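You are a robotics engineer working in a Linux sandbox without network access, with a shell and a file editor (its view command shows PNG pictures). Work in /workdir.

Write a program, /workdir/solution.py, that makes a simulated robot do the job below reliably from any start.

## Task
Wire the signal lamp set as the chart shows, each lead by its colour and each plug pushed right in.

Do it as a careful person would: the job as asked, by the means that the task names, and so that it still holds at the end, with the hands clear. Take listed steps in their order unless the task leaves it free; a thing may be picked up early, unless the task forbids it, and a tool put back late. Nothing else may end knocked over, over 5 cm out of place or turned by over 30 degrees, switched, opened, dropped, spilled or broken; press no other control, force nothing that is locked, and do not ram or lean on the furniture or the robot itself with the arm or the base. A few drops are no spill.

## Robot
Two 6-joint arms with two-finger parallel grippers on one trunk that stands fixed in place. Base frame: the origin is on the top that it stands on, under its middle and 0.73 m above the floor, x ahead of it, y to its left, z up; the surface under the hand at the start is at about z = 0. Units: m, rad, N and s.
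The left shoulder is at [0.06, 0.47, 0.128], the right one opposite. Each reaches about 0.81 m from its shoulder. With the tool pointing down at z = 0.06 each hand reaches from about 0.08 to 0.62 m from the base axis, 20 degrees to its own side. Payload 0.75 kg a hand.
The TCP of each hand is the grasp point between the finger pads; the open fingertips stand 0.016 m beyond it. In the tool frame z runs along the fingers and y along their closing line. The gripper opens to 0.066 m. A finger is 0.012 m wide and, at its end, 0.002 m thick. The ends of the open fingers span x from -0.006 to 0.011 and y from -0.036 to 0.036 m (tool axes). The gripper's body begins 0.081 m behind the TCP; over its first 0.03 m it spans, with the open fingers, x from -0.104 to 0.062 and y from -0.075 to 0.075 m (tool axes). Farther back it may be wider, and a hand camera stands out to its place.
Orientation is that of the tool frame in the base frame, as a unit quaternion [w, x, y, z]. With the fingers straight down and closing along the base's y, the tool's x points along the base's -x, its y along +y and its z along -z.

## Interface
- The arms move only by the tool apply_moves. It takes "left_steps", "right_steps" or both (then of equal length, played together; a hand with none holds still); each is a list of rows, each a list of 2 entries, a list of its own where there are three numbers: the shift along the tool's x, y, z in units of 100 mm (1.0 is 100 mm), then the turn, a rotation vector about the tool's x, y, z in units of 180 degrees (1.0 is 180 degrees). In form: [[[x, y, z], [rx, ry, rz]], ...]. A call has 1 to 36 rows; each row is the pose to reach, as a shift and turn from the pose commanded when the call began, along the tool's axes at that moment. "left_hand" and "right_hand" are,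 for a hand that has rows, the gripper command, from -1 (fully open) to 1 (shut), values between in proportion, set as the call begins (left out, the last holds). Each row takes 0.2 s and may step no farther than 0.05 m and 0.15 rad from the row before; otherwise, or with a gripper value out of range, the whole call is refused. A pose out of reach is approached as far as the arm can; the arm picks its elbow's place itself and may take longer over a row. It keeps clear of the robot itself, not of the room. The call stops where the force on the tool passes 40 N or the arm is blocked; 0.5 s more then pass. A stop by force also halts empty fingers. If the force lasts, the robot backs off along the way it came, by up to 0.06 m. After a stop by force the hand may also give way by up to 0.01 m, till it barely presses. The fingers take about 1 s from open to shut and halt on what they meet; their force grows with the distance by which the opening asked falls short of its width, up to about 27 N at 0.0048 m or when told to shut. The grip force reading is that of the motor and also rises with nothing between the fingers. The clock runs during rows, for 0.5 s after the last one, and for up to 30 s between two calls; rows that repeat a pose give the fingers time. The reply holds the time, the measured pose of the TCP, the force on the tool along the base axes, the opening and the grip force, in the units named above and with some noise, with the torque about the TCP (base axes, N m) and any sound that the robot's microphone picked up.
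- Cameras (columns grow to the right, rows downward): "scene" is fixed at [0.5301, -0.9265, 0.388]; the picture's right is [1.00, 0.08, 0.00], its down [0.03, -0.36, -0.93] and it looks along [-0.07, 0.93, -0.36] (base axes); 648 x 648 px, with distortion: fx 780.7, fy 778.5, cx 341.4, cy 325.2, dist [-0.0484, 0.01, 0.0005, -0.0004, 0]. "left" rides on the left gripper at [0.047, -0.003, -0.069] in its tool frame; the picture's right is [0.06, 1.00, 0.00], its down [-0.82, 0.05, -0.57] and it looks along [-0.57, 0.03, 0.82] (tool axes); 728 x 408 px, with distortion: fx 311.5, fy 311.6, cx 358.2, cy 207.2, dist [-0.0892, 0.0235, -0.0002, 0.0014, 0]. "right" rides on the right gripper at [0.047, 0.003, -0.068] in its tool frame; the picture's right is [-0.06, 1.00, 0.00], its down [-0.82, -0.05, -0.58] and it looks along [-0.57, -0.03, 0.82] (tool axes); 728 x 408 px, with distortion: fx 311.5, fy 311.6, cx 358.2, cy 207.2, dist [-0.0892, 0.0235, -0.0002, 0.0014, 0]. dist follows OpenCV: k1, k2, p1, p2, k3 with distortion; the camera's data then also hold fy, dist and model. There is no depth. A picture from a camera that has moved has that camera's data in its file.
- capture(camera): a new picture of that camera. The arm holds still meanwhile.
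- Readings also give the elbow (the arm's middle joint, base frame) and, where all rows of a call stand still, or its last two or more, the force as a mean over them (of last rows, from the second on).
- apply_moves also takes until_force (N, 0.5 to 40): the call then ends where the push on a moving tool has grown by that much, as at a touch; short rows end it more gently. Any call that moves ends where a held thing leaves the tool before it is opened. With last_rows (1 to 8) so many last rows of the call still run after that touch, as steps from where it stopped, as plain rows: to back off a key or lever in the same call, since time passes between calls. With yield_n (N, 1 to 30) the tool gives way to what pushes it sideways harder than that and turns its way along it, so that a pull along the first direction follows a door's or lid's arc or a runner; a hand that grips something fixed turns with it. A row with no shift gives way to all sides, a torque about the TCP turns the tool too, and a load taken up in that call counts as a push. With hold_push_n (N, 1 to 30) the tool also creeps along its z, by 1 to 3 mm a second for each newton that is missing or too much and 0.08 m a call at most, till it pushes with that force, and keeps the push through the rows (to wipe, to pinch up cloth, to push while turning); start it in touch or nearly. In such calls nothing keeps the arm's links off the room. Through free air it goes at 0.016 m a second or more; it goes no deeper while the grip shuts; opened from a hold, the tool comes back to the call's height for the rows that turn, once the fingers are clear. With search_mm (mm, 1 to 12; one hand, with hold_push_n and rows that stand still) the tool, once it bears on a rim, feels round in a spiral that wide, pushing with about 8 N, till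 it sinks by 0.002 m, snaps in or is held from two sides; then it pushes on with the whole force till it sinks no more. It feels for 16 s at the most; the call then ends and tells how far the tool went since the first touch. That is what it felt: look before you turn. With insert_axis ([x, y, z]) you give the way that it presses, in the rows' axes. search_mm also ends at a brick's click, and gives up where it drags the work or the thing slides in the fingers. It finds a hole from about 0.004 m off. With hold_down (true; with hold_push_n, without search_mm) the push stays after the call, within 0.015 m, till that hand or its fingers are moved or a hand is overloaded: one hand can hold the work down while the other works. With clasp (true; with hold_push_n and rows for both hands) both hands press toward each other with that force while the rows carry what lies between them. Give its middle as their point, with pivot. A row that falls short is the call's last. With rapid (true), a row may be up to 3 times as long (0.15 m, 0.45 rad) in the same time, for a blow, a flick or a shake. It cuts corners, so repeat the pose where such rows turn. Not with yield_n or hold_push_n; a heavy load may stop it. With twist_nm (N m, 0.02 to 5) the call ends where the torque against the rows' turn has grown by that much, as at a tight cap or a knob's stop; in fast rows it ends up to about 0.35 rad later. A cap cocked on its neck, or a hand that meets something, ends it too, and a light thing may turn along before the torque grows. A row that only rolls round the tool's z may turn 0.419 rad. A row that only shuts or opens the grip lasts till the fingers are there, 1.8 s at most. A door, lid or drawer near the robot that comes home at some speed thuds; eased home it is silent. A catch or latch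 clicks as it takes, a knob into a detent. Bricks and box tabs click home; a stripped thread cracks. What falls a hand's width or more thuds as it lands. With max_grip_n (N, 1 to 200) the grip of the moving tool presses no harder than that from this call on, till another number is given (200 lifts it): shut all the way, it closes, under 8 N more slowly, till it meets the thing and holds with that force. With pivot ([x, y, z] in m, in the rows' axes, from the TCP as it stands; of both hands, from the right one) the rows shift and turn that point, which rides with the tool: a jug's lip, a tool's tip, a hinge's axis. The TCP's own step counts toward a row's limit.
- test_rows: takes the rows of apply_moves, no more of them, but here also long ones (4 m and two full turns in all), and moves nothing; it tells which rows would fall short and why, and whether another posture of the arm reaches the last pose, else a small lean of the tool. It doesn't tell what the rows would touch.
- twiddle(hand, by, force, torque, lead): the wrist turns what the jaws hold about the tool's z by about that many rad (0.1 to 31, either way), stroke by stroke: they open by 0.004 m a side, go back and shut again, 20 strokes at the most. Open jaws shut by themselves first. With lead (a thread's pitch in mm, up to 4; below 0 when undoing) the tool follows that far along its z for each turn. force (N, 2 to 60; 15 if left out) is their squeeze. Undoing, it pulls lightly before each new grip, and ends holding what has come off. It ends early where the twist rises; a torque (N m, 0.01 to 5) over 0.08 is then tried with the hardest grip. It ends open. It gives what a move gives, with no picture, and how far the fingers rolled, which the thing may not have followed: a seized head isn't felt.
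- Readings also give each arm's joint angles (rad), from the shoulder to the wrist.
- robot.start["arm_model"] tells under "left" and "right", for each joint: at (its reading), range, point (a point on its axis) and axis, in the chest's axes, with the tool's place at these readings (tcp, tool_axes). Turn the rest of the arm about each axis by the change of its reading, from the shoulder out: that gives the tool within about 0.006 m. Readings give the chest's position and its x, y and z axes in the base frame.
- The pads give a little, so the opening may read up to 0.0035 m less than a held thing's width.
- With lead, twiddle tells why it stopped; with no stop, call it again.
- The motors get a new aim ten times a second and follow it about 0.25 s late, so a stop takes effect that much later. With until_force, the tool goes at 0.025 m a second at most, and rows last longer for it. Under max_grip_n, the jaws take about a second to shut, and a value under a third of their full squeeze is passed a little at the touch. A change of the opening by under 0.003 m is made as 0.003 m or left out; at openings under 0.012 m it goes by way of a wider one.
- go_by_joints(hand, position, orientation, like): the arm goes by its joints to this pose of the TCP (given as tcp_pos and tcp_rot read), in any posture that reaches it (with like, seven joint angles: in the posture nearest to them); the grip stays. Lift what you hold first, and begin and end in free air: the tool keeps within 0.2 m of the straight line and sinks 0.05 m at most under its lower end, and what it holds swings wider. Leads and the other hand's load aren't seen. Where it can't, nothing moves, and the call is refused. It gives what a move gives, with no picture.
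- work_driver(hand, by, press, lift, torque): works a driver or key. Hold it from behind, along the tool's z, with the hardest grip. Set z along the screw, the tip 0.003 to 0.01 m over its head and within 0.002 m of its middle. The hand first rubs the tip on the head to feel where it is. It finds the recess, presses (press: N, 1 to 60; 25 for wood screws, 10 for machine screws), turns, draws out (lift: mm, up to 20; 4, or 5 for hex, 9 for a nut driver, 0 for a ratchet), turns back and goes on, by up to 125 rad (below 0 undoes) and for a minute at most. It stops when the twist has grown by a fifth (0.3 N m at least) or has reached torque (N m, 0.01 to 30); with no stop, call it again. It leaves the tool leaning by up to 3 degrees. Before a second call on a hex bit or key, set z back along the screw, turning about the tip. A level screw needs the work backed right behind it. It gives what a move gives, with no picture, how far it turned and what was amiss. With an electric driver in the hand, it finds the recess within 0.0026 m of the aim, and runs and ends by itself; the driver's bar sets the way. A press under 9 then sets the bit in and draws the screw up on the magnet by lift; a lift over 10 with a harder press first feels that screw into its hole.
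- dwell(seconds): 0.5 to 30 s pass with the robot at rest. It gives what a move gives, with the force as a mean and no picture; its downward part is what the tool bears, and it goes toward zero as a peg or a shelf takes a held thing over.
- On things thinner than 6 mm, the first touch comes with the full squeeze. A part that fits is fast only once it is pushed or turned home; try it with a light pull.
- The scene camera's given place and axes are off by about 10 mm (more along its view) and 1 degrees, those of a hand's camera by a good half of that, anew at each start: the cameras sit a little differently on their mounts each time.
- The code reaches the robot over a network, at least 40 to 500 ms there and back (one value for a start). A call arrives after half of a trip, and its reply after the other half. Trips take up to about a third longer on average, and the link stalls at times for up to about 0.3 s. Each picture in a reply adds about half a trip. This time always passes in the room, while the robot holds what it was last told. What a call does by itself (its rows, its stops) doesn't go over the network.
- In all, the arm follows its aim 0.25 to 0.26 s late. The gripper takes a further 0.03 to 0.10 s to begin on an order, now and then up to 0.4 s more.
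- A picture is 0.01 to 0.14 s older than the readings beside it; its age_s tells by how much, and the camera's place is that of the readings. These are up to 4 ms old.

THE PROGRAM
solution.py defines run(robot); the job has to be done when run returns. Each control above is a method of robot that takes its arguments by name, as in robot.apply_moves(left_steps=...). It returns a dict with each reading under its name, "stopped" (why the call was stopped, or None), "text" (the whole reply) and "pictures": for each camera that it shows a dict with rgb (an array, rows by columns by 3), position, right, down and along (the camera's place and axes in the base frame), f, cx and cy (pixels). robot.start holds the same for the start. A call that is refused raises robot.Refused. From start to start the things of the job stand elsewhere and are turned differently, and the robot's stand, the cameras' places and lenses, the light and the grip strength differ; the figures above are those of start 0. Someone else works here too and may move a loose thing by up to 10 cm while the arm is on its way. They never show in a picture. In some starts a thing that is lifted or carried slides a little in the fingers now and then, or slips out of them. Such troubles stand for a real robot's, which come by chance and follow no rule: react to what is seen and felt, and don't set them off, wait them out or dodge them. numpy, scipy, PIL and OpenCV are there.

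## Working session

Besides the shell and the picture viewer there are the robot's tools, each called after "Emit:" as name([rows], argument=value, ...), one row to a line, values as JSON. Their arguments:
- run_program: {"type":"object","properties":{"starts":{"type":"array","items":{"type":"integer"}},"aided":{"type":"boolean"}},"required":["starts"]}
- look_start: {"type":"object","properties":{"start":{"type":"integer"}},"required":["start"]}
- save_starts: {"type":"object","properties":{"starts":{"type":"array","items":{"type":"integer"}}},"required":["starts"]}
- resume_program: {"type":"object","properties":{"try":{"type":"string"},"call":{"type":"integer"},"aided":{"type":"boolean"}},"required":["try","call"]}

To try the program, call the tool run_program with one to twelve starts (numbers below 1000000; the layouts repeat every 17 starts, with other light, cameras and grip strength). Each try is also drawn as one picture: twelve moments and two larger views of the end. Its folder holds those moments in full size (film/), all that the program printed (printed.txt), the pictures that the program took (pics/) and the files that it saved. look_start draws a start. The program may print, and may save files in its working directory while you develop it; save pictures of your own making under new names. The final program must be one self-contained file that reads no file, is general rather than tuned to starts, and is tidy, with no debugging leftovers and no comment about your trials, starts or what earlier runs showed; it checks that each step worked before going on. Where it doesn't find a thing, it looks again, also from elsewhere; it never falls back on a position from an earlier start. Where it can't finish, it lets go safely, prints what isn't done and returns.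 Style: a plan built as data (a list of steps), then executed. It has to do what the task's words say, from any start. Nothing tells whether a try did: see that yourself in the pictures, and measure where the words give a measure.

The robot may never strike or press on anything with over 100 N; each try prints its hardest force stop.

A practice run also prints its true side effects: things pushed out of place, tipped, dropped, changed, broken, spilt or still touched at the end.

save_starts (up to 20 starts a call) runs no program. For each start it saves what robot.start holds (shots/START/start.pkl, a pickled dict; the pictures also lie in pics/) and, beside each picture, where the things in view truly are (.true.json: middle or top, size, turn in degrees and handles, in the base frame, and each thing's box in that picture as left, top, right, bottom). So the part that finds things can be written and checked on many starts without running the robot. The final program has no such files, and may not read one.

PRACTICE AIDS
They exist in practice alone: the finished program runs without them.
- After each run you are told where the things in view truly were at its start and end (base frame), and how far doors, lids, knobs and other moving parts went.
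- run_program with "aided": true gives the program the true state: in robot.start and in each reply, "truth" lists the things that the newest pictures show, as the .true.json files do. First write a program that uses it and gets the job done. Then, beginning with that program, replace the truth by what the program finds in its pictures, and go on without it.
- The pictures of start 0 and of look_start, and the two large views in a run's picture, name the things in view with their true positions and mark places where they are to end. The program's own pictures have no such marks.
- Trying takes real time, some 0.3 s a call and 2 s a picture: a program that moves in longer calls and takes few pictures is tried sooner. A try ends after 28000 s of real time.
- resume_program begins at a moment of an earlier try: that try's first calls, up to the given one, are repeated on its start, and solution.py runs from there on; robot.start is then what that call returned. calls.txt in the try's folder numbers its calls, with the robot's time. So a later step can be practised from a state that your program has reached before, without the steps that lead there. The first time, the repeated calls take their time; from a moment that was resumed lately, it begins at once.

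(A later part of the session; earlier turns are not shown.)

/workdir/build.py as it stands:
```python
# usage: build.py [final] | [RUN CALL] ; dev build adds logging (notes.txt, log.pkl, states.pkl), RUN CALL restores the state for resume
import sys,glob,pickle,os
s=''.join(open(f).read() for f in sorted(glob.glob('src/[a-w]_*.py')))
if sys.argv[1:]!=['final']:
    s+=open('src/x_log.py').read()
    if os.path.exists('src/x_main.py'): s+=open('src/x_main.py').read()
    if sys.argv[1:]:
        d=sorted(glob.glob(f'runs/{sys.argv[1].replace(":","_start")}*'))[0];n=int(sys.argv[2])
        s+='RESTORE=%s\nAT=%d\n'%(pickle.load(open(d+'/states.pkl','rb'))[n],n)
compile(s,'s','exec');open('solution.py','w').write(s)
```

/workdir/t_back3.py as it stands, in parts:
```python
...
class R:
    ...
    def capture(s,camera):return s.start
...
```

```bash
cd /workdir && cat src/d_hand.py
```

```text
# ---------------------------------------------------------------- the hands

OPEN = 0.066
FRICTION = np.radians([0.28, 0.7, 0.36, 0.3, 0.4, 0.45])    # how far each joint trails its command
STIFFNESS = np.array([80, 220, 240, 35, 75, 15])            # of each joint, N m per rad


class Hand:
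    """One arm. Poses given to it are true ones; it allows for joint offsets and friction."""

    def __init__(self, robot, side):
        self.robot, self.side, self.sign = robot, side, 1 if side == "left" else -1
        self.model = robot.start["arm_model"][side]
        self.linkage = Linkage(self.model, np.array(robot.start["chest position"]))
        self.offsets = np.zeros(6)      # true joint angles less the read ones
        self.lead = np.zeros(6)         # commanded joint angles less the read ones
        self.held = None                # the plug in the fingers, in tool axes
        self.shut_at = 0.0              # the opening at which the fingers last came to rest
        self.snapped = False            # whether a snap was heard since this hand came to a socket
        self.note(robot.start)
        self.given = self.mount = inverse(self.read) @ camera_pose(self.capture())
        self.mounts = []

    def capture(self):
        return self.robot.capture(camera=self.side)["pictures"][self.side]

    def note(self, reply):
        axes = np.eye(3)
        for axis, angle, at in zip(self.model["axis"], reply[f"{self.side}_joint angles"], self.model["at"]):
            axes = axes @ turn(np.multiply(axis, angle - at))
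        axes = Rotation.from_matrix(axes @ np.transpose(self.model["tool_axes"])).as_matrix()
        self.read = pose(reply[f"{self.side}_tcp_pos"], axes)
        self.width = reply[f"{self.side}_grip_width"]
        self.force = np.array(reply[f"{self.side}_ft_force"])
        self.snapped |= "snap" in reply["text"]

    def shifted(self, tool, offsets):
        q = self.linkage.joints(tool)
        return self.linkage.tool(q + offsets) @ inverse(self.linkage.tool(q)) @ tool

    @property
    def tool(self):
        return self.shifted(self.read, self.offsets)

    @property
    def command(self):
        return self.shifted(self.read, self.lead)

    @property
    def has_body(self):
        """Whether the fingers have shut on something as thick as a plug's body."""
        return 0.009 < self.width < 0.0135

    def slack(self, tool):
        return min(self.linkage.slack(tool), self.linkage.slack(self.shifted(tool, -self.offsets)))

    def look(self, learn_mount=False):
        view = View(self.capture())
        if learn_mount:
            mount, share = fit_mount(view, self.given, self.width)
            if share > 0.75:
                self.mounts.append(mount)
                axes = Rotation.from_matrix([mount[:3, :3] for mount in self.mounts]).mean().as_matrix()
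                self.mount = pose(np.mean(self.mounts, axis=0)[:3, 3], axes)
        view.frame = self.tool @ self.mount
        hide_fingers(view, self.mount, self.width)
        return view

    def find_held(self, view, colour):
        """The held plug as a view of this hand's camera shows it."""
        view = copy(view)
        view.frame = self.mount
        return find_held(view, colour, self.held)

    def play(self, commands, width=None, **options):
        """Sends commanded poses as rows."""
        if width is not None:
            options[f"{self.side}_hand"] = float(1 - 2 * width / OPEN)
        poses = [self.command]
        for command in commands:
            before = poses[-1]
            step = inverse(before) @ command
            change = np.r_[step[:3, 3], turn_of(step)]
            count = int(max(np.linalg.norm(change[:3]) / 0.045, np.linalg.norm(change[3:]) / 0.14)) + 1
            poses += [before @ nudge(change * (k + 1) / count) for k in range(count)]
        for i in range(0, len(poses) - 1, 36):
            steps = [inverse(poses[i]) @ command for command in poses[i + 1:i + 37]]
            rows = [[(step[:3, 3] * 10).tolist(), (turn_of(step) / np.pi).tolist()] for step in steps]
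            reply = self.robot.apply_moves(**{f"{self.side}_steps": rows}, **options)
            self.note(reply)
            self.lead = self.linkage.joints(poses[i] @ steps[-1]) - self.linkage.joints(self.read)
            stopped = reply["stopped"] or ("out of reach" in reply["text"] and "out of reach")
            if stopped:
                self.lead = np.zeros(6)
            if self.held and self.width < self.shut_at - 0.0025:
                self.held = None
                raise Trouble("the plug slipped from the fingers")
            if stopped:
                raise Trouble(f"the {self.side} hand was stopped: {stopped}")

    def follow(self, way, touching=False, **options):
        """Goes through poses as they are read, each joint's command leading it by its friction."""
        now, lead, commands = self.linkage.joints(self.read), self.lead, []
        for tool in way + way[-1:] * 2:
            q = self.linkage.joints(tool)
            lead = np.clip(lead + 8 * (q - now), -FRICTION, FRICTION)
            commands.append(self.shifted(tool, lead))
            now = q
        self.play(commands, **options)
        if not touching:
            self.lead = lead

    def line(self, first, last, step):
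        """Poses along a way: straight where it is short, else as the joints turn evenly."""
        whole, turning = inverse(first) @ last, np.abs(self.linkage.joints(last) - self.linkage.joints(first))
        change = np.r_[whole[:3, 3], turn_of(whole)]
        count = int(max(np.linalg.norm(change[:3]) / step, np.linalg.norm(change[3:]) / 0.09,
                        turning.max() / 0.1)) + 1
        return [first @ nudge(change * k / count) if turning.max() < 0.6
                else self.linkage.between(first, last, k / count) for k in range(1, count)] + [last]

    def move(self, *tools, step=0.025, **options):
        stops = [self.read] + [self.shifted(tool, -self.offsets) for tool in tools]
        self.follow([tool for leg in zip(stops, stops[1:]) for tool in self.line(*leg, step)], **options)

    def raised(self, tool, height):
        """The pose with the fingertips at least that high, drawn in as the reach asks."""
        rise = height - carry(tool, PAD)[2]
        return self.linkage.drawn_in(pose(rise * UP) @ tool) if rise > 0 else tool

    def leaned(self, tool):
        """The pose, leaned about the fingertips toward the shoulder as far as the reach asks."""
        tip = carry(tool, PAD)
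        hinge = unit(np.cross(tip - self.linkage.shoulder, UP))
        options = []
        for angle in range(0, 61, 5):
            lean = self.linkage.drawn_in(nudge([0, 0, 0, *hinge * np.radians(angle)], tip) @ tool)
            missed = np.linalg.norm(carry(lean, PAD) - tip)
            options.append((missed + 0.0002 * angle + 0.1 * max(3 - self.slack(lean), 0), lean))
        return cheapest(options)

    def travel(self, tool, height=0.16, **options):
        """Goes up, across and down."""
        self.move(self.raised(self.tool, height), self.raised(tool, height), tool, **options)

    def trace(self, point, places, **options):
        """Takes a point of the tool through places close by, the wrist's joints staying as they are."""
        levers = self.linkage.levers(self.linkage.joints(self.read), point)[:3]
        changes = (places - carry(self.tool, point)) @ np.linalg.inv(levers)
        self.follow([self.shifted(self.read, np.r_[change, 0, 0, 0]) for change in changes], **options)

    def shift(self, point, place):
        """Eases a point of the tool to a place close by."""
        self.trace(point, place + np.linspace(0.8, 0, 5)[:, None] ** 2 * (carry(self.tool, point) - place))

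    def settle(self, point, place, within, tries=3):
        """Shifts again while the point is off its place; its height counts half."""
        for _ in range(tries):
            if np.linalg.norm((place - carry(self.tool, point)) * [1, 1, 0.5]) > within:
                self.shift(point, place)

    def grip(self, width, force=200):
        self.play([self.command], width, max_grip_n=force)
        self.shut_at = self.width

    def let_go(self, width):
        self.held = None
        self.grip(width)

    def let_up(self):
        """Stops bearing on what the fingers touch."""
        self.play([self.read] * 2)

    def shove(self, point, place, push):
        """Pushes down with a force, or pulls, while steering a point of the tool to stay over a place."""
        levers = self.linkage.levers(self.linkage.joints(self.read), point)
        way = (place - carry(self.tool, point)) * LEVEL - 0.001 * np.sign(push) * UP
        change = np.r_[way @ np.linalg.inv(levers[:3]), 0, 0, 0]
        lead = np.clip(4 * change, -FRICTION, FRICTION) - push * levers @ UP / STIFFNESS
        self.play([self.shifted(self.read, change + lead)] * 3)

    def bear_down(self, force, commands, **options):
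        self.play(commands, hold_push_n=force, insert_axis=(-self.command[2, :3]).tolist(), **options)
        self.lead = self.linkage.levers(self.linkage.joints(self.read)) @ -self.force / STIFFNESS
```

```bash
cd /workdir && cat raw.py && cat t_ring.py && sed -n 1,281p src/c_plug.py
```

```text
# raw.py RUN:start n n ... [x0.6] [c] : pictures of a final-build run (c = crop middle)
from dev import *
d=sorted(glob.glob(f'runs/{sys.argv[1].replace(":","_start")}'))[0];ims=[];sc=[float(i[1:]) for i in sys.argv[2:] if i[0]=='x']
for n in sys.argv[2:]:
    if n.isdigit():
        im=cv2.imread(glob.glob(f'{d}/pics/{int(n):03d}_*.png')[0])[:,:,::-1].copy()
        if im.shape[0]>500: im=cv2.resize(im,(408,408),interpolation=cv2.INTER_AREA)
        elif 'c' in sys.argv: im=im[:300,200:520].copy()
        cv2.putText(im,n,(5,im.shape[0]-8),0,.7,(0,255,0),2);ims.append(im)
sheet(ims,cols=4 if 'c' in sys.argv else 3,scale=sc[0] if sc else .6)
from show import *
def cord_on_ring(view,colour,socket):
    spots=grid(span(0.016,0.0004),span(0.016,0.0004),[CORD_RADIUS]).reshape(81,81,3)
    px=view.project(socket+spots)
    cord=sample(likeness(blur(view.rgb,.7),colour)*view.clear,px)>.5
    r=.0004*cv2.distanceTransform(cord.astype(np.uint8),cv2.DIST_L2,5)
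    core=(r>.0012)&(r>.9*ndimage.maximum_filter(r,5))
    if not core.any():return None
    d=np.linalg.norm(spots[core][:,:2],axis=1);k=d.argmin()
    return d[k],r[core][k],sample(view.rgb,px)
if __name__=='__main__':
  R=[]
  for e in E:
    if e['kind']!='low':continue
    v=View(dict(e['pic'],rgb=cv2.imdecode(e['pic']['rgb'],1)),e['tool']@e['mount']);hide_fingers(v,e['mount'],e['width'])
    fr=e['tool']@Plug(*e['held']).frame([0,1,0]);v.clear=v.clear*(1-v.covered(carry(fr,corners_of(PLUG_PARTS[0])),2))
    for c in {e['colour'],*e['filled'].values()}:
        if c==RING_COLOURS[e['socket']]:continue
        r=cord_on_ring(v,c,carry(e['set'],SOCKETS[e['socket']]))
        if r and r[0]<.008:R.append((r[1],r[0],c,e))
  R.sort(key=lambda r:r[0]);ims=[]
  for r,d,c,e in R[:48]:
    im=tile(e,190,.06);cv2.putText(im,'%s r%.1f d%.1f'%(c[:3],r*1e3,d*1e3),(3,15),0,.55,(255,0,255),2);ims.append(im)
  print(len(R),sum(e['kind']=='low' for e in E));sheet(ims,cols=8)

# --------------------------------------------------------- seeing the plugs

COLOURS = ("red", "black", "yellow", "blue")
PIN, BODY_END, PLUG_END = 0.017, 0.045, 0.057       # along the plug, from the pin's tip
BODY_MIDDLE = (PIN + BODY_END) / 2
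BODY_RADIUS, CORD_RADIUS = 0.006, 0.002
# The eight-sided body, the sleeve, the pin and the cord's start, as rings: place and radius.
PLUG_PARTS = ([(PIN, 0.0054), (0.018, 0.0065), (BODY_END, 0.0065), (0.048, 0.0043)],
              [(0.048, 0.0035), (PLUG_END, 0.0027)],
              [(0.0, 0.0005), (0.0018, 0.002), (PIN, 0.002)],
              [(PLUG_END, 0.0024), (0.065, 0.003)])


class Plug:
    """A plug's pose: the middle of its body and the way its pin points."""

    def __init__(self, middle, axis, score=0.0):
        self.middle, self.axis, self.score = np.asarray(middle, float), unit(axis), score

    def at(self, from_tip):
        return self.middle + (BODY_MIDDLE - from_tip) * self.axis

    def moved(self, frame):
        return Plug(carry(frame, self.middle), frame[:3, :3] @ self.axis, self.score)

    def from_tip(self, point):
        return BODY_MIDDLE - (point - self.middle) @ self.axis

    def frame(self, across):
        x = unit(np.cross(across, self.axis))
        return pose(self.middle, np.column_stack([x, np.cross(self.axis, x), self.axis]))

    @property
    def angle(self):
        """Of a plug in tool axes: the degrees from the fingers' line to the pin, toward the camera."""
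        return np.degrees(np.arctan2(self.axis[0], self.axis[2]))

    @property
    def depth(self):
        """Of a plug in tool axes: how far its axis lies from the pads' middle, toward the camera."""
        return (self.middle - PAD) @ np.cross([0, 1, 0], self.axis)


def gripped(from_tip, angle, deeper=0.0):
    """A plug in tool axes, held so far from its tip and at that angle to the fingers."""
    axis = turn([0, np.radians(angle), 0]) @ UP
    return Plug(PAD + (from_tip - BODY_MIDDLE) * axis + deeper * np.cross([0, 1, 0], axis), axis)


def holding(plug, across, held):
    """The tool pose that holds a plug in this way, the fingers closing along a given line."""
    return plug.frame(across) @ inverse(held.frame([0, 1, 0]))


def likeness(rgb, colour, ease=1.0):
    """How much each pixel looks like a lead of this colour, from 0 to 1; with more ease, paler ones count."""
    r, g, b = np.moveaxis(rgb, -1, 0)
    if colour == "red":
        return ramp(ease * (r - g - np.abs(g - b)) / (r + g + 20), 0.08, 0.25)
    if colour == "blue":
        return ramp(ease * (b - r) / (b + r + 20), 0.18, 0.34)
    if colour == "yellow":
        return ramp(ease * (g - b - 0.9 * np.abs(r - g)) / (g + b + 20), 0.2, 0.36)
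    return ramp(-rgb.max(axis=-1) / ease, -112, -80)


TINTS = {"red": (0.8, -1.2, 0), "blue": (-1, 0, 1), "yellow": (0, 0.6, -1.2), "black": (-0.4, -0.4, -0.2)}


def plug_probes():
    """Places in and round a plug's picture: from the tip, sideways, and the part each belongs to."""
    parts = [grid(np.linspace(PIN + 0.002, BODY_END - 0.001, 8), [-0.0046, -0.002, 0.002, 0.0046]),
             grid(np.linspace(0.049, 0.061, 4), [0.0]),
             grid(np.linspace(PIN + 0.002, BODY_END, 6), [-0.0085, 0.0085]),
             grid([0.004, 0.009], [-0.004, 0.0, 0.004]),
             grid([0.052, 0.056], [-0.006, 0.006]),
             grid([0.004, 0.007, 0.01, 0.013], [0.0])]
    return np.vstack(parts), np.repeat(np.arange(len(parts)), [len(part) for part in parts])


PLUG_PROBES = plug_probes()


def match_plugs(view, like, middles, axes):
    """For each candidate pose of a plug, how well its colour and its bright pin bear it out (1 at best)."""
    places, part = PLUG_PROBES
    members = np.eye(6)[part]
    shine = ramp(cv2.morphologyEx(blur(view.rgb.min(axis=2), 1.0), cv2.MORPH_TOPHAT, disc(7)), 8, 25)
    image = np.dstack([like * view.clear, shine * view.clear, view.clear])
    scores = []
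    for i in range(0, len(middles), 4000):
        middle, axis = middles[i:i + 4000, None], axes[i:i + 4000, None]
        side = unit(np.cross(middle - view.frame[:3, 3], axis))
        points = middle + (BODY_MIDDLE - places[:, :1]) * axis + places[:, 1:] * side
        alike, bright, weight = np.moveaxis(sample(image, view.project(points)), -1, 0)
        values = np.where(part == 5, bright, alike) + (1 - weight) * np.where(part < 2, 0.4, 0.15)
        scores.append(values @ members / members.sum(axis=0) @ [0.63, 0.2, -0.5, -0.3, -0.25, 0.17])
    return np.concatenate(scores)


def corners_of(rings):
    """The corners of an eight-sided body in a plug's frame."""
    angles = np.radians(np.arange(22.5, 360, 45))
    return np.array([[r * np.cos(a), r * np.sin(a), BODY_MIDDLE - at] for at, r in rings for a in angles])


def silhouette(view, frame):
    """Points on a plug's outline in its own frame, points a little farther round, and which are the pin's."""
    hulls = []
    for corners in map(corners_of, PLUG_PARTS):
        pixels = view.project(carry(frame, corners)).astype(np.float32)
        order = cv2.convexHull(pixels, returnPoints=False).ravel()
        hulls.append((corners[order], pixels[order]))
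    rows = []
    for part, (corners, pixels) in enumerate(hulls[:3]):
        others = [hull[1] for hull in hulls if hull[1] is not pixels]
        for i in range(len(corners)):
            step, seen_step = corners[i] - corners[i - 1], pixels[i] - pixels[i - 1]
            count = int(np.sqrt(np.linalg.norm(seen_step)) + 0.3) * (np.linalg.norm(seen_step) > 2)
            for share in (np.arange(count) + 0.5) / max(count, 1):
                pixel = (pixels[i - 1] + share * seen_step).tolist()
                if all(cv2.pointPolygonTest(other, pixel, True) < -1 for other in others):
                    rows.append((corners[i - 1] + share * step, corners[i], part == 2))
    return map(np.array, zip(*rows))


def fit_plug(view, colour, frame, spread, reaches=(5, 3, 2, 2)):
    """Fits a plug to the picture's edges, from a guess of its frame that is good to the spread."""
    soft = blur(view.rgb, 0.7)
    change = np.zeros(6)
    for some in (reaches[:2], reaches[2:]):
        points, onward, on_pin = silhouette(view, frame @ nudge(change))

        def outline(change):
            placed = frame @ nudge(change)
            pixels = view.project(carry(placed, points))
            return pixels, sideways(pixels, view.project(carry(placed, onward)))

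        def field(probes):
            rgb = sample(soft, probes)
            mirrored = np.linalg.norm(rgb - rgb[:, -1:], axis=2)
            return np.where(on_pin[:, None], 0.6 * mirrored, rgb @ TINTS[colour])

        change, seen, fits = fit_outline(field, view.clear, outline, np.zeros(6), spread, some, 12, change)
    return Plug([0, 0, 0], UP, np.sum(seen & fits) / max(np.sum(seen), 12)).moved(frame @ nudge(change))


def ridges(view, like, height, radii):
    """Level poses, in all headings, along the middle of what is alike and about so thick."""
    thickness = cv2.distanceTransform((like * view.clear > 0.5).astype(np.uint8), cv2.DIST_L2, 5)
    pixels = np.argwhere((thickness > 1.3) & (thickness > 0.85 * ndimage.maximum_filter(thickness, 7)))[:, ::-1]
    places = view.at_height(pixels, height) if len(pixels) else np.zeros((0, 3))
    pixel = carry(inverse(view.frame), places)[:, 2] / view.focal[0]
    radius = thickness[pixels[:, 1], pixels[:, 0]] * pixel * (pixel < 0.0022)
    places = np.unique(np.round(places[(radius > radii[0]) & (radius < radii[1])] / 0.002), axis=0) * 0.002
    ways = np.array([turn(angle * UP)[0] for angle in np.radians(np.arange(0, 360, 10))])
    return np.repeat(places, len(ways), axis=0), np.tile(ways, (len(places), 1))


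def match_cords(view, like, middles, axes):
    """For each candidate pose of a short piece of cord, how well its colour bears it out (1 at best)."""
    probes = grid(span(0.016, 0.004), [-0.006, 0, 0.006])
    points = middles[:, None] + probes[:, :1] * axes[:, None] + probes[:, 1:] * np.cross(UP, axes)[:, None]
    return sample(like * view.clear, view.project(points)) @ np.tile([-1, 1, -1], 9) / 9


def likenesses(view, colour):
    """Pictures of the likeness to a colour at several eases, which allow for shade and glare."""
    eases = (0.62, 0.8, 1, 1.43) if colour == "black" else (1, 1.7)
    return [likeness(blur(view.rgb, 0.7), colour, ease) for ease in eases]


def candidates(view, colour, height, radii, match):
    """Level poses of a thing of a colour, and their scores."""
    found = [([UP], [UP], [0.0])]
    for like in likenesses(view, colour):
        middles, axes = ridges(view, like, height, radii)
        if len(middles):
            found.append((middles, axes, match(view, like, middles, axes)))
    return map(np.concatenate, zip(*found))


def find_cords(view, colour, height):
    """Short straight pieces of a cord of a colour, as if they lay at a height."""
    middles, axes, scores = candidates(view, colour, height, (0.0008, 0.0036), match_cords)
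    found = []
    while scores.max() > 0.7:
        found.append(Plug(middles[scores.argmax()], axes[scores.argmax()], scores.max()))
        scores[np.linalg.norm(middles - found[-1].middle, axis=1) < 0.02] = -1
    return found


def fit_lying(view, colour, middle, axis, score):
    plug = fit_plug(view, colour, Plug(middle, axis).frame(UP), [0.004, 0.002, 0.004, 0.05, 0.15, 0.1])
    plug.score = min(score, plug.score + 0.25)
    return plug


def find_plugs(view, colour, height, least=0.55):
    """The plugs of a colour that lie about level at a height."""
    middles, axes, scores = candidates(view, colour, height, (0.0038, 0.011), match_plugs)
    found = []
    while len(found) < 4 and scores.max() > least:
        middle, axis, score = middles[scores.argmax()], axes[scores.argmax()], scores.max()
        scores[np.linalg.norm(middles - middle, axis=1) < 0.011] = -1
        scores[(np.linalg.norm(np.cross(middles - middle, axis), axis=1) < 0.008)
               & (np.abs((middles - middle) @ axis) < 0.025)] = -1
        plug = fit_lying(view, colour, middle, axis, score)
        if plug.score > least:
            found.append(plug)
    return found


def find_again(view, colour, plug):
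    """A lying plug from closer by, either way round, or None if it isn't about where it was seen."""
    turns = span(0.35, 0.0875)
    changes = grid(span(0.021, 0.0015), span(0.021, 0.0015), np.r_[turns, turns + np.pi])
    middles, axes = plug.middle + changes * LEVEL, Rotation.from_rotvec(changes * UP).apply(unit(plug.axis * LEVEL))
    scores = np.max([match_plugs(view, like, middles, axes) for like in likenesses(view, colour)], axis=0)
    plug = fit_lying(view, colour, middles[scores.argmax()], axes[scores.argmax()], scores.max())
    return plug if plug.score > 0.55 else None


def find_held(view, colour, expected):
    """The plug between the fingers, seen in tool axes; it may have slid or turned since it was."""
    def surprise(plug):
        return (4 * abs(plug.from_tip(PAD) - expected.from_tip(PAD)) + 0.003 * abs(plug.angle - expected.angle)
                + 10 * abs(plug.depth - expected.depth))

    first = expected.frame([0, 1, 0])
    slips = grid(span(0.0045, 0.0015), span(0.016, 0.001), span(0.72, 0.06))
    frames = np.array([nudge([*(first[:3, :3] @ [x, 0, z]), 0, angle, 0], PAD) @ first for x, z, angle in slips])
    points, onward, on_pin = silhouette(view, first)
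    pixels, farther = (view.project(each @ frames[:, :3, :3].transpose(0, 2, 1) + frames[:, None, :3, 3])
                       for each in (points, onward))
    image = np.dstack([blur(view.rgb, 1.0), view.clear])
    inner, outer = (sample(image, pixels + away * sideways(pixels, farther)) for away in (-2.5, 2.5))
    steps, shown = (inner - outer)[..., :3], inner[..., 3] * outer[..., 3]
    contrast = np.where(on_pin, 0.6 * np.linalg.norm(steps, axis=2), steps @ TINTS[colour])
    scores = np.mean(shown * ramp(contrast, 5, 40) + 0.5 * (1 - shown), axis=1) - np.abs(slips) @ [5, 2, 0.1]
    guesses = [first]
    for _ in range(6):
        guesses.append(frames[scores.argmax()])
        scores[np.abs(pixels - pixels[scores.argmax()]).max(axis=(1, 2)) < 5] = -9
    fits = [fit_plug(view, colour, guess, [0.003, 0.001, 0.003, 0.02, 0.07, 0.1], (4, 3, 2, 2)) for guess in guesses]
    best = max(fits, key=lambda plug: plug.score - surprise(plug))
    unmoved = fit_plug(view, colour, first, [1e-4, 2e-4, 1e-4, 0.005, 0.002, 0.1], (3, 2, 2))
    return best if best.score > max(0.5, min(expected.score, unmoved.score + 0.1)) else expected


def stands(view, colour, socket):
    """Whether a plug may stand in a socket: its colour is not plainly missing there."""
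    side = unit(np.cross(socket - view.frame[:3, 3], UP))
    probes = grid(span(0.004, 0.001), np.arange(0.006, 0.028, 0.002))
    pixels = view.project(socket + (probes[:, :1] + span(0.004, 0.002)[:, None, None]) * side + probes[:, 1:] * UP)
    unlike = view.clear * (1 - np.max(likenesses(view, colour)[:3], axis=0))
    return sample(unlike, pixels).mean(axis=1).min() < 0.75


def cord_across_pin(view, colour, frame, socket, ring_colour):
    """Whether a cord of a colour crosses the pin of a plug in this frame, where it could be trapped.

    A cord that looks much thinner than the pin lies well beyond it.
    """
    ring = carry(Plug(socket + BODY_MIDDLE * UP, -UP).frame([0, 1, 0]), corners_of([(-0.001, RING), (0.002, RING)]))
    body, pin, near = (carry(frame, corners_of(rings)) for rings in (*PLUG_PARTS[::2], [(0.004, RING), (PIN, RING)]))
    cord = cv2.morphologyEx(likeness(blur(view.rgb, 0.7), colour).round(), cv2.MORPH_OPEN, disc(2))
    cord *= view.clear * (1 - view.covered(body, 2))
    pixel = carry(inverse(view.frame), pin)[:, 2].mean() / view.focal[0]
    radii = pixel * cv2.distanceTransform(cord.astype(np.uint8), cv2.DIST_L2, 5)
    beside = radii * view.covered(near, 10) * (1 - view.covered(pin, 3))
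    if colour == ring_colour:
        beside *= 1 - view.covered(ring, 3)
    sides = np.hsplit(beside, [int(view.project(pin)[:, 0].mean())])
    return (np.sum(cord * view.covered(pin, 4)) > 10 and min(map(np.count_nonzero, sides)) > 25
            and beside.max() > 0.72 * CORD_RADIUS)


def hide_plug(view, plug):
    view.hide(carry(plug.frame([0.6, 0.64, 0.48]), grid([-0.007, 0.007], [-0.007, 0.007], [-0.026, 0.015])))
```

```bash
cd /workdir && ls runs/047_start25697*/pics | sed -n 130,310p | tr '\n' ' ' | head -c 3500; python raw.py 047:25697 288 290 292 294 296 298 300 303 306 x0.6
```

```text
276_left.png 282_left.json 282_left.png 286_left.json 286_left.png 289_scene.json 289_scene.png 292_left.json 292_left.png 294_left.json 294_left.png 297_left.json 297_left.png 299_left.json 299_left.png 306_left.json 306_left.png 330_scene.json 330_scene.png 332_left.json 332_left.png 334_left.json 334_left.png 341_left.json 341_left.png 348_left.json 348_left.png 352_left.json 352_left.png 353_scene.json 353_scene.png 356_left.json 356_left.png 358_left.json 358_left.png 365_left.json 365_left.png 382_scene.json 382_scene.png 384_right.json 384_right.png 387_right.json 387_right.png 394_right.json 394_right.png 401_right.json 401_right.png 405_right.json 405_right.png 407_scene.json 407_scene.png 410_right.json 410_right.png 412_right.json 412_right.png 418_right.json 418_right.png 434_scene.json 434_scene.png 436_right.json 436_right.png 438_right.json 438_right.png 445_right.json 445_right.png 447_right.json 447_right.png 449_left.json 449_left.png 459_left.json 459_left.png 460_scene.json 460_scene.png 463_left.json 463_left.png 464_scene.json 464_scene.png 466_left.json 466_left.png 473_left.json 473_left.png 476_left.json 476_left.png 477_scene.json 477_scene.png 484_left.json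 484_left.png 487_left.json 487_left.png 488_scene.json 488_scene.png 495_left.json 495_left.png 498_left.json 498_left.png 499_scene.json 499_scene.png 506_left.json 506_left.png 509_left.json 509_left.png 510_scene.json 510_scene.png 518_left.json 518_left.png 521_left.json 521_left.png 522_scene.json 522_scene.png 529_left.json 529_left.png 532_left.json 532_left.png 539_left.json 539_left.png 559_right.json 559_right.png Traceback (most recent call last):
  File "/workdir/raw.py", line 6, in <module>
    im=cv2.imread(glob.glob(f'{d}/pics/{int(n):03d}_*.png')[0])[:,:,::-1].copy()
                  ~~~~~~~~~~~~~~~~~~~~~~~~~~~~~~~~~~~~~~~~~^^^
IndexError: list index out of range
```

View /workdir/v/a.png

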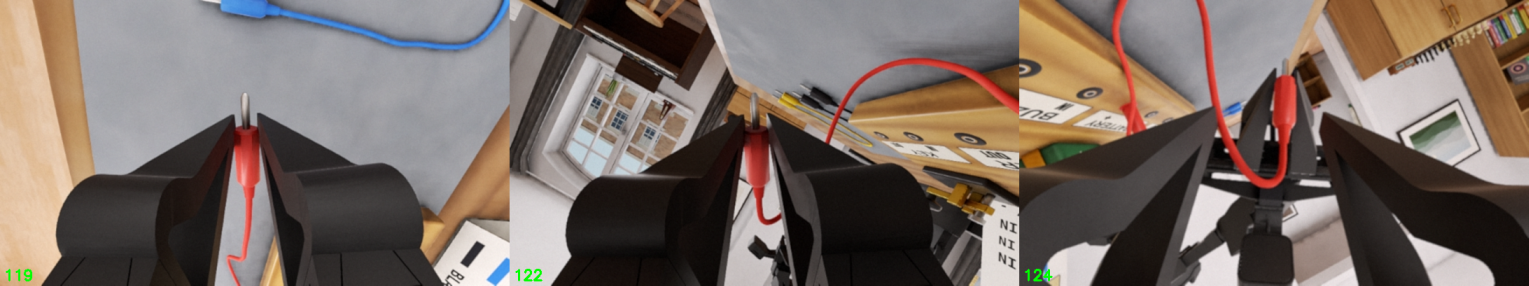

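```bash
cd /workdir && ls runs/047_start25697*/pics | grep png | sed -n 25,66p | tr '\n' ' '; python raw.py 047:25697 292 294 297 299 306 289 x0.7
```

```text
079_right.png 088_right.png 092_right.png 097_right.png 108_scene.png 110_right.png 113_right.png 120_right.png 123_right.png 125_left.png 134_left.png 135_scene.png 138_left.png 140_left.png 148_left.png 158_scene.png 160_left.png 164_left.png 171_left.png 174_left.png 176_right.png 184_right.png 185_scene.png 188_right.png 190_right.png 199_right.png 216_scene.png 218_left.png 220_left.png 228_left.png 230_left.png 232_right.png 240_right.png 241_scene.png 244_right.png 246_right.png 252_right.png 263_scene.png 265_left.png 268_left.png 276_left.png 282_left.png 
```

View /workdir/v/a.png

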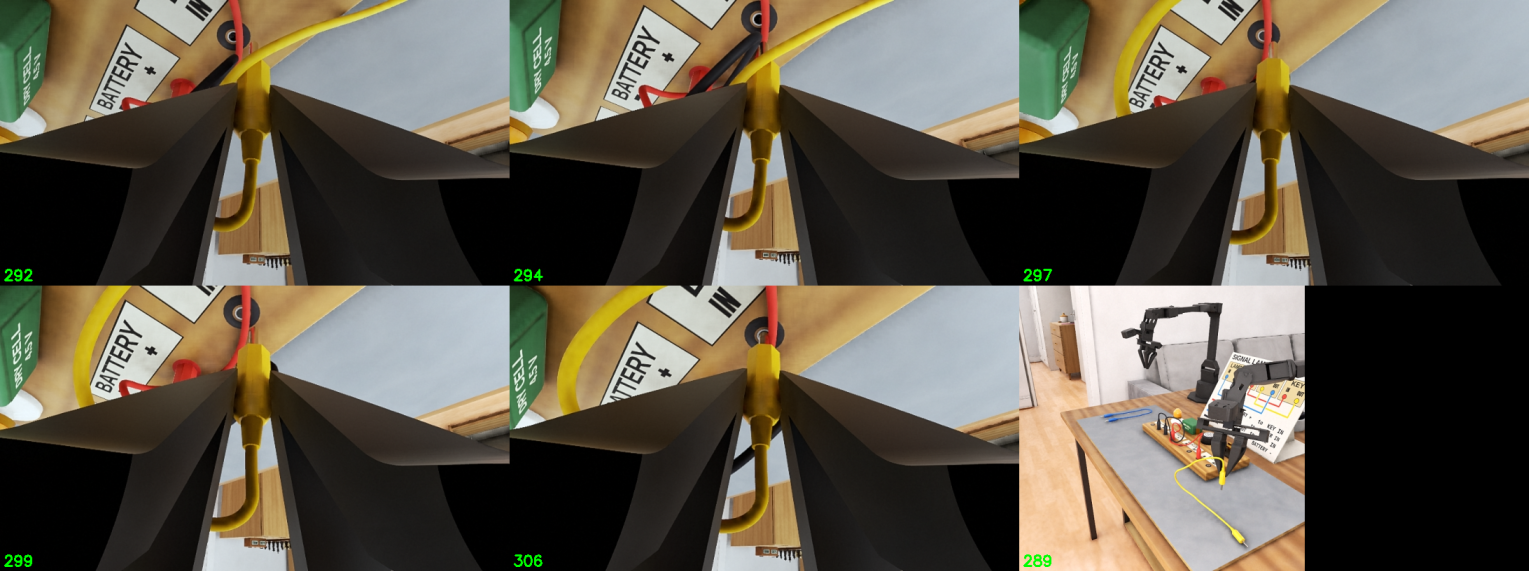

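```bash
cd /workdir && cat show.py mkset.py && python t_ring.py && sed -n 288,312p runs/047_start25697*/calls.txt | cut -c1-200; ls -d runs/047_start25697*
```

```text
# show.py "python condition on e" [size cols]
from dev import *
E=pickle.load(open('entries.pkl','rb'))
def tile(e,S=195,mm=.075):
    rgb=cv2.imdecode(e['pic']['rgb'],1);v=View(dict(e['pic'],rgb=rgb),e['tool']@e['mount']);p=carry(e['set'],SOCKETS[e['socket']])+.01*UP;c=v.project(p);z=carry(inverse(v.frame),p)[2];s=int(mm*311/z)
    im=cv2.resize(cv2.getRectSubPix(cv2.copyMakeBorder(rgb,1,1,1,1,0),(s,s),tuple(map(float,c+1))),(S,S),interpolation=cv2.INTER_AREA);cv2.putText(im,'%s s%d #%d'%(e['run'],e['socket'],e['i']),(3,S-5),0,.5,(0,255,0),2);return im
if __name__=='__main__':
    for k,e in enumerate(E):
        e['last']=k+1==len(E) or (E[k+1]['run'],E[k+1]['socket'])!=(e['run'],e['socket']);e['first']=(E[k-1]['run'],E[k-1]['socket'])!=(e['run'],e['socket'])
    ims=[tile(e,int(sys.argv[2]) if sys.argv[2:] else 195) for e in E if eval(sys.argv[1],dict(e))];print(len(ims));sheet(ims,cols=int(sys.argv[3]) if sys.argv[3:] else 8)
# collects all hover/enter pictures into entries.pkl
from dev import *
import re
out=[]
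for r in sys.argv[1:]:
  for d in sorted(glob.glob(f'runs/{r}*')):
    L=pickle.load(open(d+'/log.pkl','rb'))
    T=re.sub(r'\n   ',' | ',open(d+'/notes.txt').read())
    for l in T.split('\n'):
        m=re.match(r'== \d+ (?:plug_in|push_home) (\w+) (\d)',l)
        if m:s=int(m[2]);c=m[1]
        if 'PIC' in l and ('enter' in l or 'hover' in l) and 'scene' not in l:
            i=int(l.split()[2]);e=L[i];e.update(run=d[6:8]+':'+d[14:],i=i,socket=s,colour=c,kind='enter' if '/enter' in l else 'low' if 'corded' in l else 'high',line=l,truth=None);out.append(e)
pickle.dump(out,open('entries.pkl','wb'));print(len(out))
40 526
288 570.0 s apply_moves
289 570.1 s capture
290 574.9 s apply_moves
291 575.0 s capture
292 583.0 s apply_moves
293 583.1 s capture
294 585.2 s apply_moves
295 587.1 s apply_moves
296 588.7 s apply_moves
297 589.9 s apply_moves
298 590.9 s apply_moves
299 592.5 s apply_moves
300 592.6 s capture
301 599.0 s apply_moves
302 600.8 s apply_moves
303 603.0 s apply_moves
304 604.7 s apply_moves
305 607.0 s apply_moves
306 607.1 s capture
307 609.3 s apply_moves
308 610.6 s apply_moves
309 612.0 s apply_moves
310 612.0 s capture
311 612.5 s capture
312 615.0 s apply_moves
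runs/047_start25697
```

View /workdir/v/a.png

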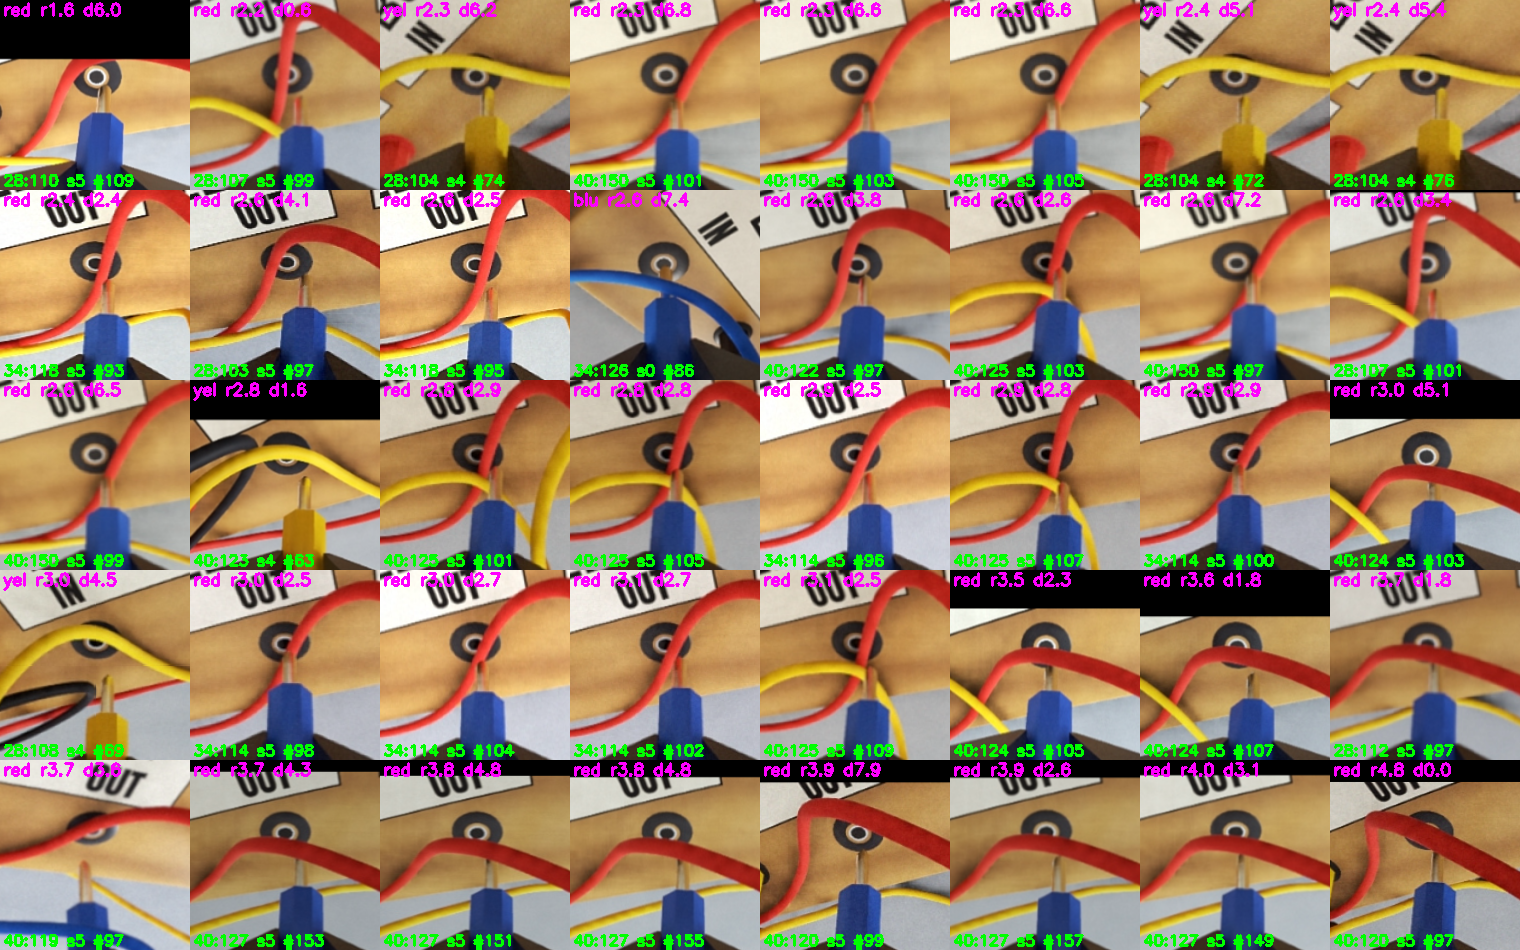

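```bash
cd /workdir; sed -n 96,135p runs/047_start15425/calls.txt | tr '\n' ';'; echo; ls runs/047_start15425/pics | grep png | sed -n 22,44p | tr '\n' ' '; echo; cat runs/047_start15425/printed.txt; ls -d runs/049*; cat runs/049*/printed.txt | head -30; cat src/e_bench.py
```

```text
96 201.6 s capture;97 208.6 s apply_moves;98 208.7 s capture;99 215.6 s apply_moves;100 215.7 s capture;101 217.4 s apply_moves;102 219.4 s apply_moves;103 225.0 s apply_moves;104 226.3 s apply_moves;105 230.9 s apply_moves;106 232.1 s apply_moves;107 233.3 s apply_moves;108 241.1 s apply_moves;109 241.2 s capture;110 245.7 s apply_moves;111 248.3 s apply_moves;112 248.4 s capture;113 250.5 s apply_moves;114 250.6 s capture;115 253.0 s apply_moves;116 255.1 s apply_moves;117 256.4 s apply_moves;118 257.6 s apply_moves;119 258.8 s apply_moves;120 258.9 s capture;121 260.6 s apply_moves;122 261.8 s apply_moves;123 263.0 s apply_moves;124 264.2 s apply_moves;125 265.4 s apply_moves;126 266.4 s apply_moves;127 268.3 s apply_moves;128 269.9 s apply_moves;129 275.3 s apply_moves;130 275.4 s capture;131 281.8 s apply_moves;132 281.9 s capture;133 291.8 s apply_moves;134 293.6 s apply_moves;135 293.7 s capture;
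078_right.png 080_right.png 087_right.png 107_scene.png 109_right.png 112_right.png 119_right.png 122_right.png 124_left.png 135_scene.png 138_left.png 140_left.png 147_left.png 158_scene.png 160_left.png 164_left.png 171_left.png 174_left.png 176_right.png 184_right.png 185_scene.png 188_right.png 190_right.png 
Trying to put a red plug into KEY IN: the right hand was stopped: stopped in row 21 (right hand): the arm was blocked; the commanded pose is now the measured one
All plugs are in and have snapped home.
runs/049_start15425
clock: 230.9
left_tcp_pos: [0.5357, -0.0634, 0.1357]
left_tcp_rot: [0.491, 0.709, 0.467, -0.196]
left_ft_force: [-1.4, 1.3, -0.9]
left_wrist_torque: [-0.07, -0.03, 0.15]
left_grip_width: 0.0122
left_gripper_force: 33.6
left_joint angles: [0.682, 0.89, 0.0, 0.838, 1.045, 0.716, -1.873]
left_elbow: [0.2702, 0.2989, 0.2709]
right_tcp_pos: [0.5426, -0.0861, 0.1437]
right_tcp_rot: [-0.405, 0.882, -0.24, -0.007]
right_ft_force: [-6.0, -3.5, 1.3]
right_wrist_torque: [-0.03, 0.12, -0.02]
right_grip_width: 0.04
right_gripper_force: 0.2
right_joint angles: [0.494, 0.581, 0.0, 1.218, 0.791, 0.874, -2.494]
right_elbow: [0.2491, -0.3681, 0.346]
right joints allow a turn about the tool's z of: [5.411, -0.524]
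chest position: [-0.0001, -0.0001, 0.128]
chest axes: [[1.0, 0.0, 0.0], [0.0, 1.0, 0.0], [0.0, 0.0, 1.0]]
stops so far: 1
stopped in row 21 (right hand): the arm was blocked; the commanded pose is now the measured one


# ------------------------------------------------------- what is known so far

def gripper_hull(width):
    """Points on the gripper's outside (tool axes), the fingertips first."""
    half = width / 2
    corners = np.array([[-0.0016, half + 0.001, 0.016], [0.0084, half + 0.001, 0.016],
                        [-0.006, half + 0.007, 0.004], [0.011, half + 0.007, 0.004],
                        [-0.011, half + 0.014, -0.01], [0.014, half + 0.014, -0.01],
                        [-0.018, half + 0.024, -0.03], [0.018, half + 0.024, -0.03],
                        [-0.022, half + 0.036, -0.055], [0.022, half + 0.036, -0.055],
                        *grid([-0.035, 0.0, 0.035], [0.0, 0.025, 0.05, 0.075], [-0.081, -0.11]),
                        *grid([0.04, 0.062], [0.0, 0.02], [-0.066, -0.095]),
                        *grid([-0.07, -0.104], [0.0, 0.022], [-0.094, -0.12]),
                        *grid([-0.035, 0.035], [0.035], [-0.15, -0.2, -0.23])])
    return np.stack([corners, corners * [1, -1, 1]], axis=1).reshape(-1, 3)


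# Lamp, battery, buzzer and key, and the set's base: middle (x, y), half size (x, y) and top.
BLOCKS = np.array([[-0.035, -0.147, 0.025, 0.025, 0.089], [-0.035, -0.049, 0.025, 0.04, 0.078],
                   [-0.035, 0.049, 0.027, 0.027, 0.07], [-0.035, 0.147, 0.035, 0.045, 0.078],
                   [0.0, 0.0, *SET_HALF, SET_Z]])


class Bench:
    """Where the set and the chart stand and how the arms' readings are off, kept up by each look."""

    def __init__(self, hands):
        self.hands = hands
        self.state = np.zeros(15)       # the set's x, y and turn; each arm's joint offsets
        self.doubt = np.diag(np.r_[0.3, 0.3, 0.5, np.tile(np.radians([0.6, 0.6, 0.8, 2, 2, 2]), 2)] ** 2)
        self.set = self.chart = None
        self.shifted = False            # whether the set may have moved since its place was last made sure of
        self.filled = {}                # socket: colour

    def socket(self, index):
        return carry(self.set, SOCKETS[index])

    def seated(self, index, gap=-PIN):
        """A plug upright over a socket, its tip a gap above it."""
        return Plug(self.socket(index) + (BODY_MIDDLE + gap) * UP, -UP)

    def loosen(self, by):
        """Allows for the set having slid by about so much."""
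        self.doubt[:3, :3] += np.diag(np.array([by, by, 5 * by]) ** 2)

    def learn(self, hand, view, sighting):
        """A Kalman update from the set as one hand's camera saw it."""
        own = 3 + 6 * self.hands.index(hand) + np.arange(6)
        seen = hand.mount @ inverse(view.frame) @ sighting.frame
        pivot = carry(inverse(sighting.frame), sighting.pivot)

        def error(state):
            off = inverse(nudge([*state[:2], 0, 0, 0, state[2]])) @ hand.shifted(hand.read, state[own]) @ seen
            return np.r_[carry(off, pivot) - pivot, turn_of(off)]

        if self.set is None:
            self.state[:3] = *sighting.frame[:2, 3], np.radians(heading_of(sighting.frame[:3, 0]))
        now = error(self.state)
        slopes = np.column_stack([error(self.state + step) - now for step in np.eye(15) * 1e-5]) / 1e-5
        self.doubt[own, own] += np.radians([0.04, 0.06, 0.08, 0.1, 0.15, 0.1]) ** 2
        away = np.linalg.norm(sighting.pivot - view.frame[:3, 3])
        noise = np.diag(np.repeat([0.003 * away, 0.008 + 0.3 / sighting.hits], 3) ** 2)
        if now @ np.linalg.solve(slopes @ self.doubt @ slopes.T + noise, now) > 40:
            self.loosen(np.linalg.norm(now[:2]) + abs(now[5]) / 5)
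        gain = self.doubt @ slopes.T @ np.linalg.inv(slopes @ self.doubt @ slopes.T + noise)
        self.state -= gain @ now
        self.doubt -= gain @ slopes @ self.doubt
        self.set = nudge([*self.state[:2], 0, 0, 0, self.state[2]])
        for arm, offsets in zip(self.hands, self.state[3:].reshape(2, 6)):
            arm.offsets = offsets.copy()
        view.frame = hand.tool @ hand.mount

    def observe(self, hand, view, widely=False):
        """Looks for the set in a hand's view and learns from it. Tells whether it was there."""
        bare = copy(view)
        for index in self.filled:
            hide_plug(bare, self.seated(index))
        if hand.held:
            hide_plug(bare, hand.held.moved(hand.tool))
        if widely:
            frames = slid(pose([0.43, 0, 0]), span(0.16, 0.01), span(0.25, 0.0125), span(0.49, 0.07))
            sighting = find_face(bare, SET_FACE, frames, tries=6)
            if sighting and sighting.hits < max(100, 3 * sighting.misses):
                sighting = None
        else:
            sighting = best_sighting([fit_face(bare, SET_FACE, self.set, 0.004)])
            if not sighting or sighting.hits < 4 * sighting.misses:
                frames = slid(self.set, span(0.005, 0.005), span(0.005, 0.005), [0])
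                around = slid(self.set, span(0.024, 0.006), span(0.024, 0.006), span(0.07, 0.035))
                sighting = best_sighting([fit_face(bare, SET_FACE, frame, 0.006) for frame in frames]
                                         + [sighting, find_face(bare, SET_FACE, around)])
        if sighting:
            before = self.set
            self.learn(hand, view, sighting)
            moved = 0 if before is None else np.abs(carry(self.set - before, SOCKETS)).max()
            self.shifted = moved > 0.03 if widely else self.shifted or moved > 0.006
        return sighting is not None

    def clearance(self, hand, tool, width, socket=None):
        """The least gap from a hand in this pose to the set, its plugs, the board and the chart."""
        hull = carry(tool, gripper_hull(width))
        points = carry(inverse(self.set), hull)
        plugs = [[*SOCKETS[index, :2], 0.006, 0.006, SET_Z + 0.045] for index in self.filled if index != socket]
        blocks = np.array([*BLOCKS, *plugs])
        beyond = np.dstack([np.abs(points[:, None, :2] - blocks[:, :2]) - blocks[:, 2:4],
                            points[:, None, 2] - blocks[:, 4]])
        gaps = [np.min(np.linalg.norm(np.maximum(beyond, 0), axis=2) + np.minimum(beyond.max(axis=2), 0)),
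                points[12:, 2].min() - BOARD_Z]
        if self.chart is not None:
            elbow, wrist, _ = hand.linkage.links(hand.linkage.joints(tool))
            arm = np.vstack([np.linspace(hand.linkage.shoulder, elbow, 10), np.linspace(elbow, wrist, 10)])
            for part, thickness in ((hull, 0.01), (arm, 0.035)):
                on_sheet = carry(inverse(self.chart @ SHEET), part) + [SHEET_HALF[0], 0, 0]
                beyond = np.maximum(np.abs(on_sheet) - [*SHEET_HALF, 0], 0)
                gaps.append(np.linalg.norm(beyond, axis=1).min() - thickness)
        return min(gaps)

    def strain(self, hand, tool, width, socket=None):
        """A cost for a pose that is near the arm's limits or near things; infinite if it can't be."""
        slack = hand.slack(tool)
        gap = self.clearance(hand, tool, width, socket) if slack > 0 else 0
        if gap <= 0:
            return np.inf
        elbow = np.degrees(hand.linkage.joints(tool)[2])
        return np.maximum([10 - slack, 16 - 1000 * gap, 40 - elbow], 0) ** 2 @ [0.15, 0.15, 0.07]
```

```bash
cd /workdir && cat > solution.py <<'E'
def run(robot):
    s=robot.start
    for k in ('clock','left_tcp_pos','left_grip_width','left_ft_force','left_joint angles','right_tcp_pos','right_grip_width','right_ft_force','right_joint angles'):
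        print(k,s[k])
    for c in ('scene','left','right'): robot.capture(camera=c)
E
```

```text
(no output)
```

Emit:
resume_program(try="047_start15425", call=104)

```text
start 15425: the program ran to its end; ended at 227 s after 3 calls; force stops 0; side effects: sg red lead a is still touched; sg red lead is still touched; picture: runs/050_start15425/film.png
truly, at the start (base frame, m): red lead middle [0.419, -0.321, 0.012]; red plug middle [0.532, -0.357, 0.015], turned 86.0 degrees; red plug middle [0.536, -0.301, 0.015], turned 86.0 degrees; yellow lead middle [0.483, 0.316, 0.012]; yellow plug middle [0.596, 0.28, 0.015], turned 86.0 degrees; yellow plug middle [0.6, 0.336, 0.015], turned 86.0 degrees; blue lead middle [0.436, -0.432, 0.012]; blue plug middle [0.549, -0.468, 0.015], turned 86.0 degrees; blue plug middle [0.553, -0.412, 0.015], turned 86.0 degrees; black lead middle [0.451, 0.208, 0.012]; black plug middle [0.563, 0.172, 0.015], turned 86.0 degrees; black plug middle [0.567, 0.228, 0.015], turned 86.0 degrees; wiring chart middle [0.176, -0.018, 0.133], turned 90.0 degrees; signal lamp set middle [0.429, -0.056, 0.049], turned 86.0 degrees; signal project board middle [0.514, -0.062, 0.005], turned 86.0 degrees
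truly, at the end (base frame, m): red lead middle [0.541, -0.034, 0.067]; red plug middle [0.593, -0.016, 0.102], turned -139.0 degrees; red plug middle [0.477, -0.084, 0.049], turned -13.0 degrees; yellow lead middle [0.483, 0.316, 0.012]; yellow plug middle [0.596, 0.28, 0.015], turned 86.0 degrees; yellow plug middle [0.6, 0.336, 0.015], turned 86.0 degrees; blue lead middle [0.436, -0.432, 0.012]; blue plug middle [0.549, -0.468, 0.015], turned 86.0 degrees; blue plug middle [0.553, -0.412, 0.015], turned 86.0 degrees; black lead middle [0.451, 0.208, 0.012]; black plug middle [0.563, 0.172, 0.015], turned 86.0 degrees; black plug middle [0.567, 0.228, 0.015], turned 86.0 degrees; signal project board middle [0.514, -0.062, 0.005], turned 86.0 degrees; signal lamp set middle [0.429, -0.056, 0.049], turned 86.0 degrees; wiring chart middle [0.176, -0.018, 0.133], turned 90.0 degrees
clock 226.3
left_tcp_pos [0.585, -0.0067, 0.1141]
left_grip_width 0.0133
left_ft_force [-5.7, 2.9, -2.4]
left_joint angles [0.579, 0.899, 0.0, 0.859, 1.002, 0.724, -1.861]
right_tcp_pos [0.6109, -0.0292, 0.1111]
right_grip_width 0.0391
right_ft_force [-1.2, -2.5, 3.5]
right_joint angles [0.49, 0.929, 0.0, 0.845, 1.121, 0.799, -1.911]
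```

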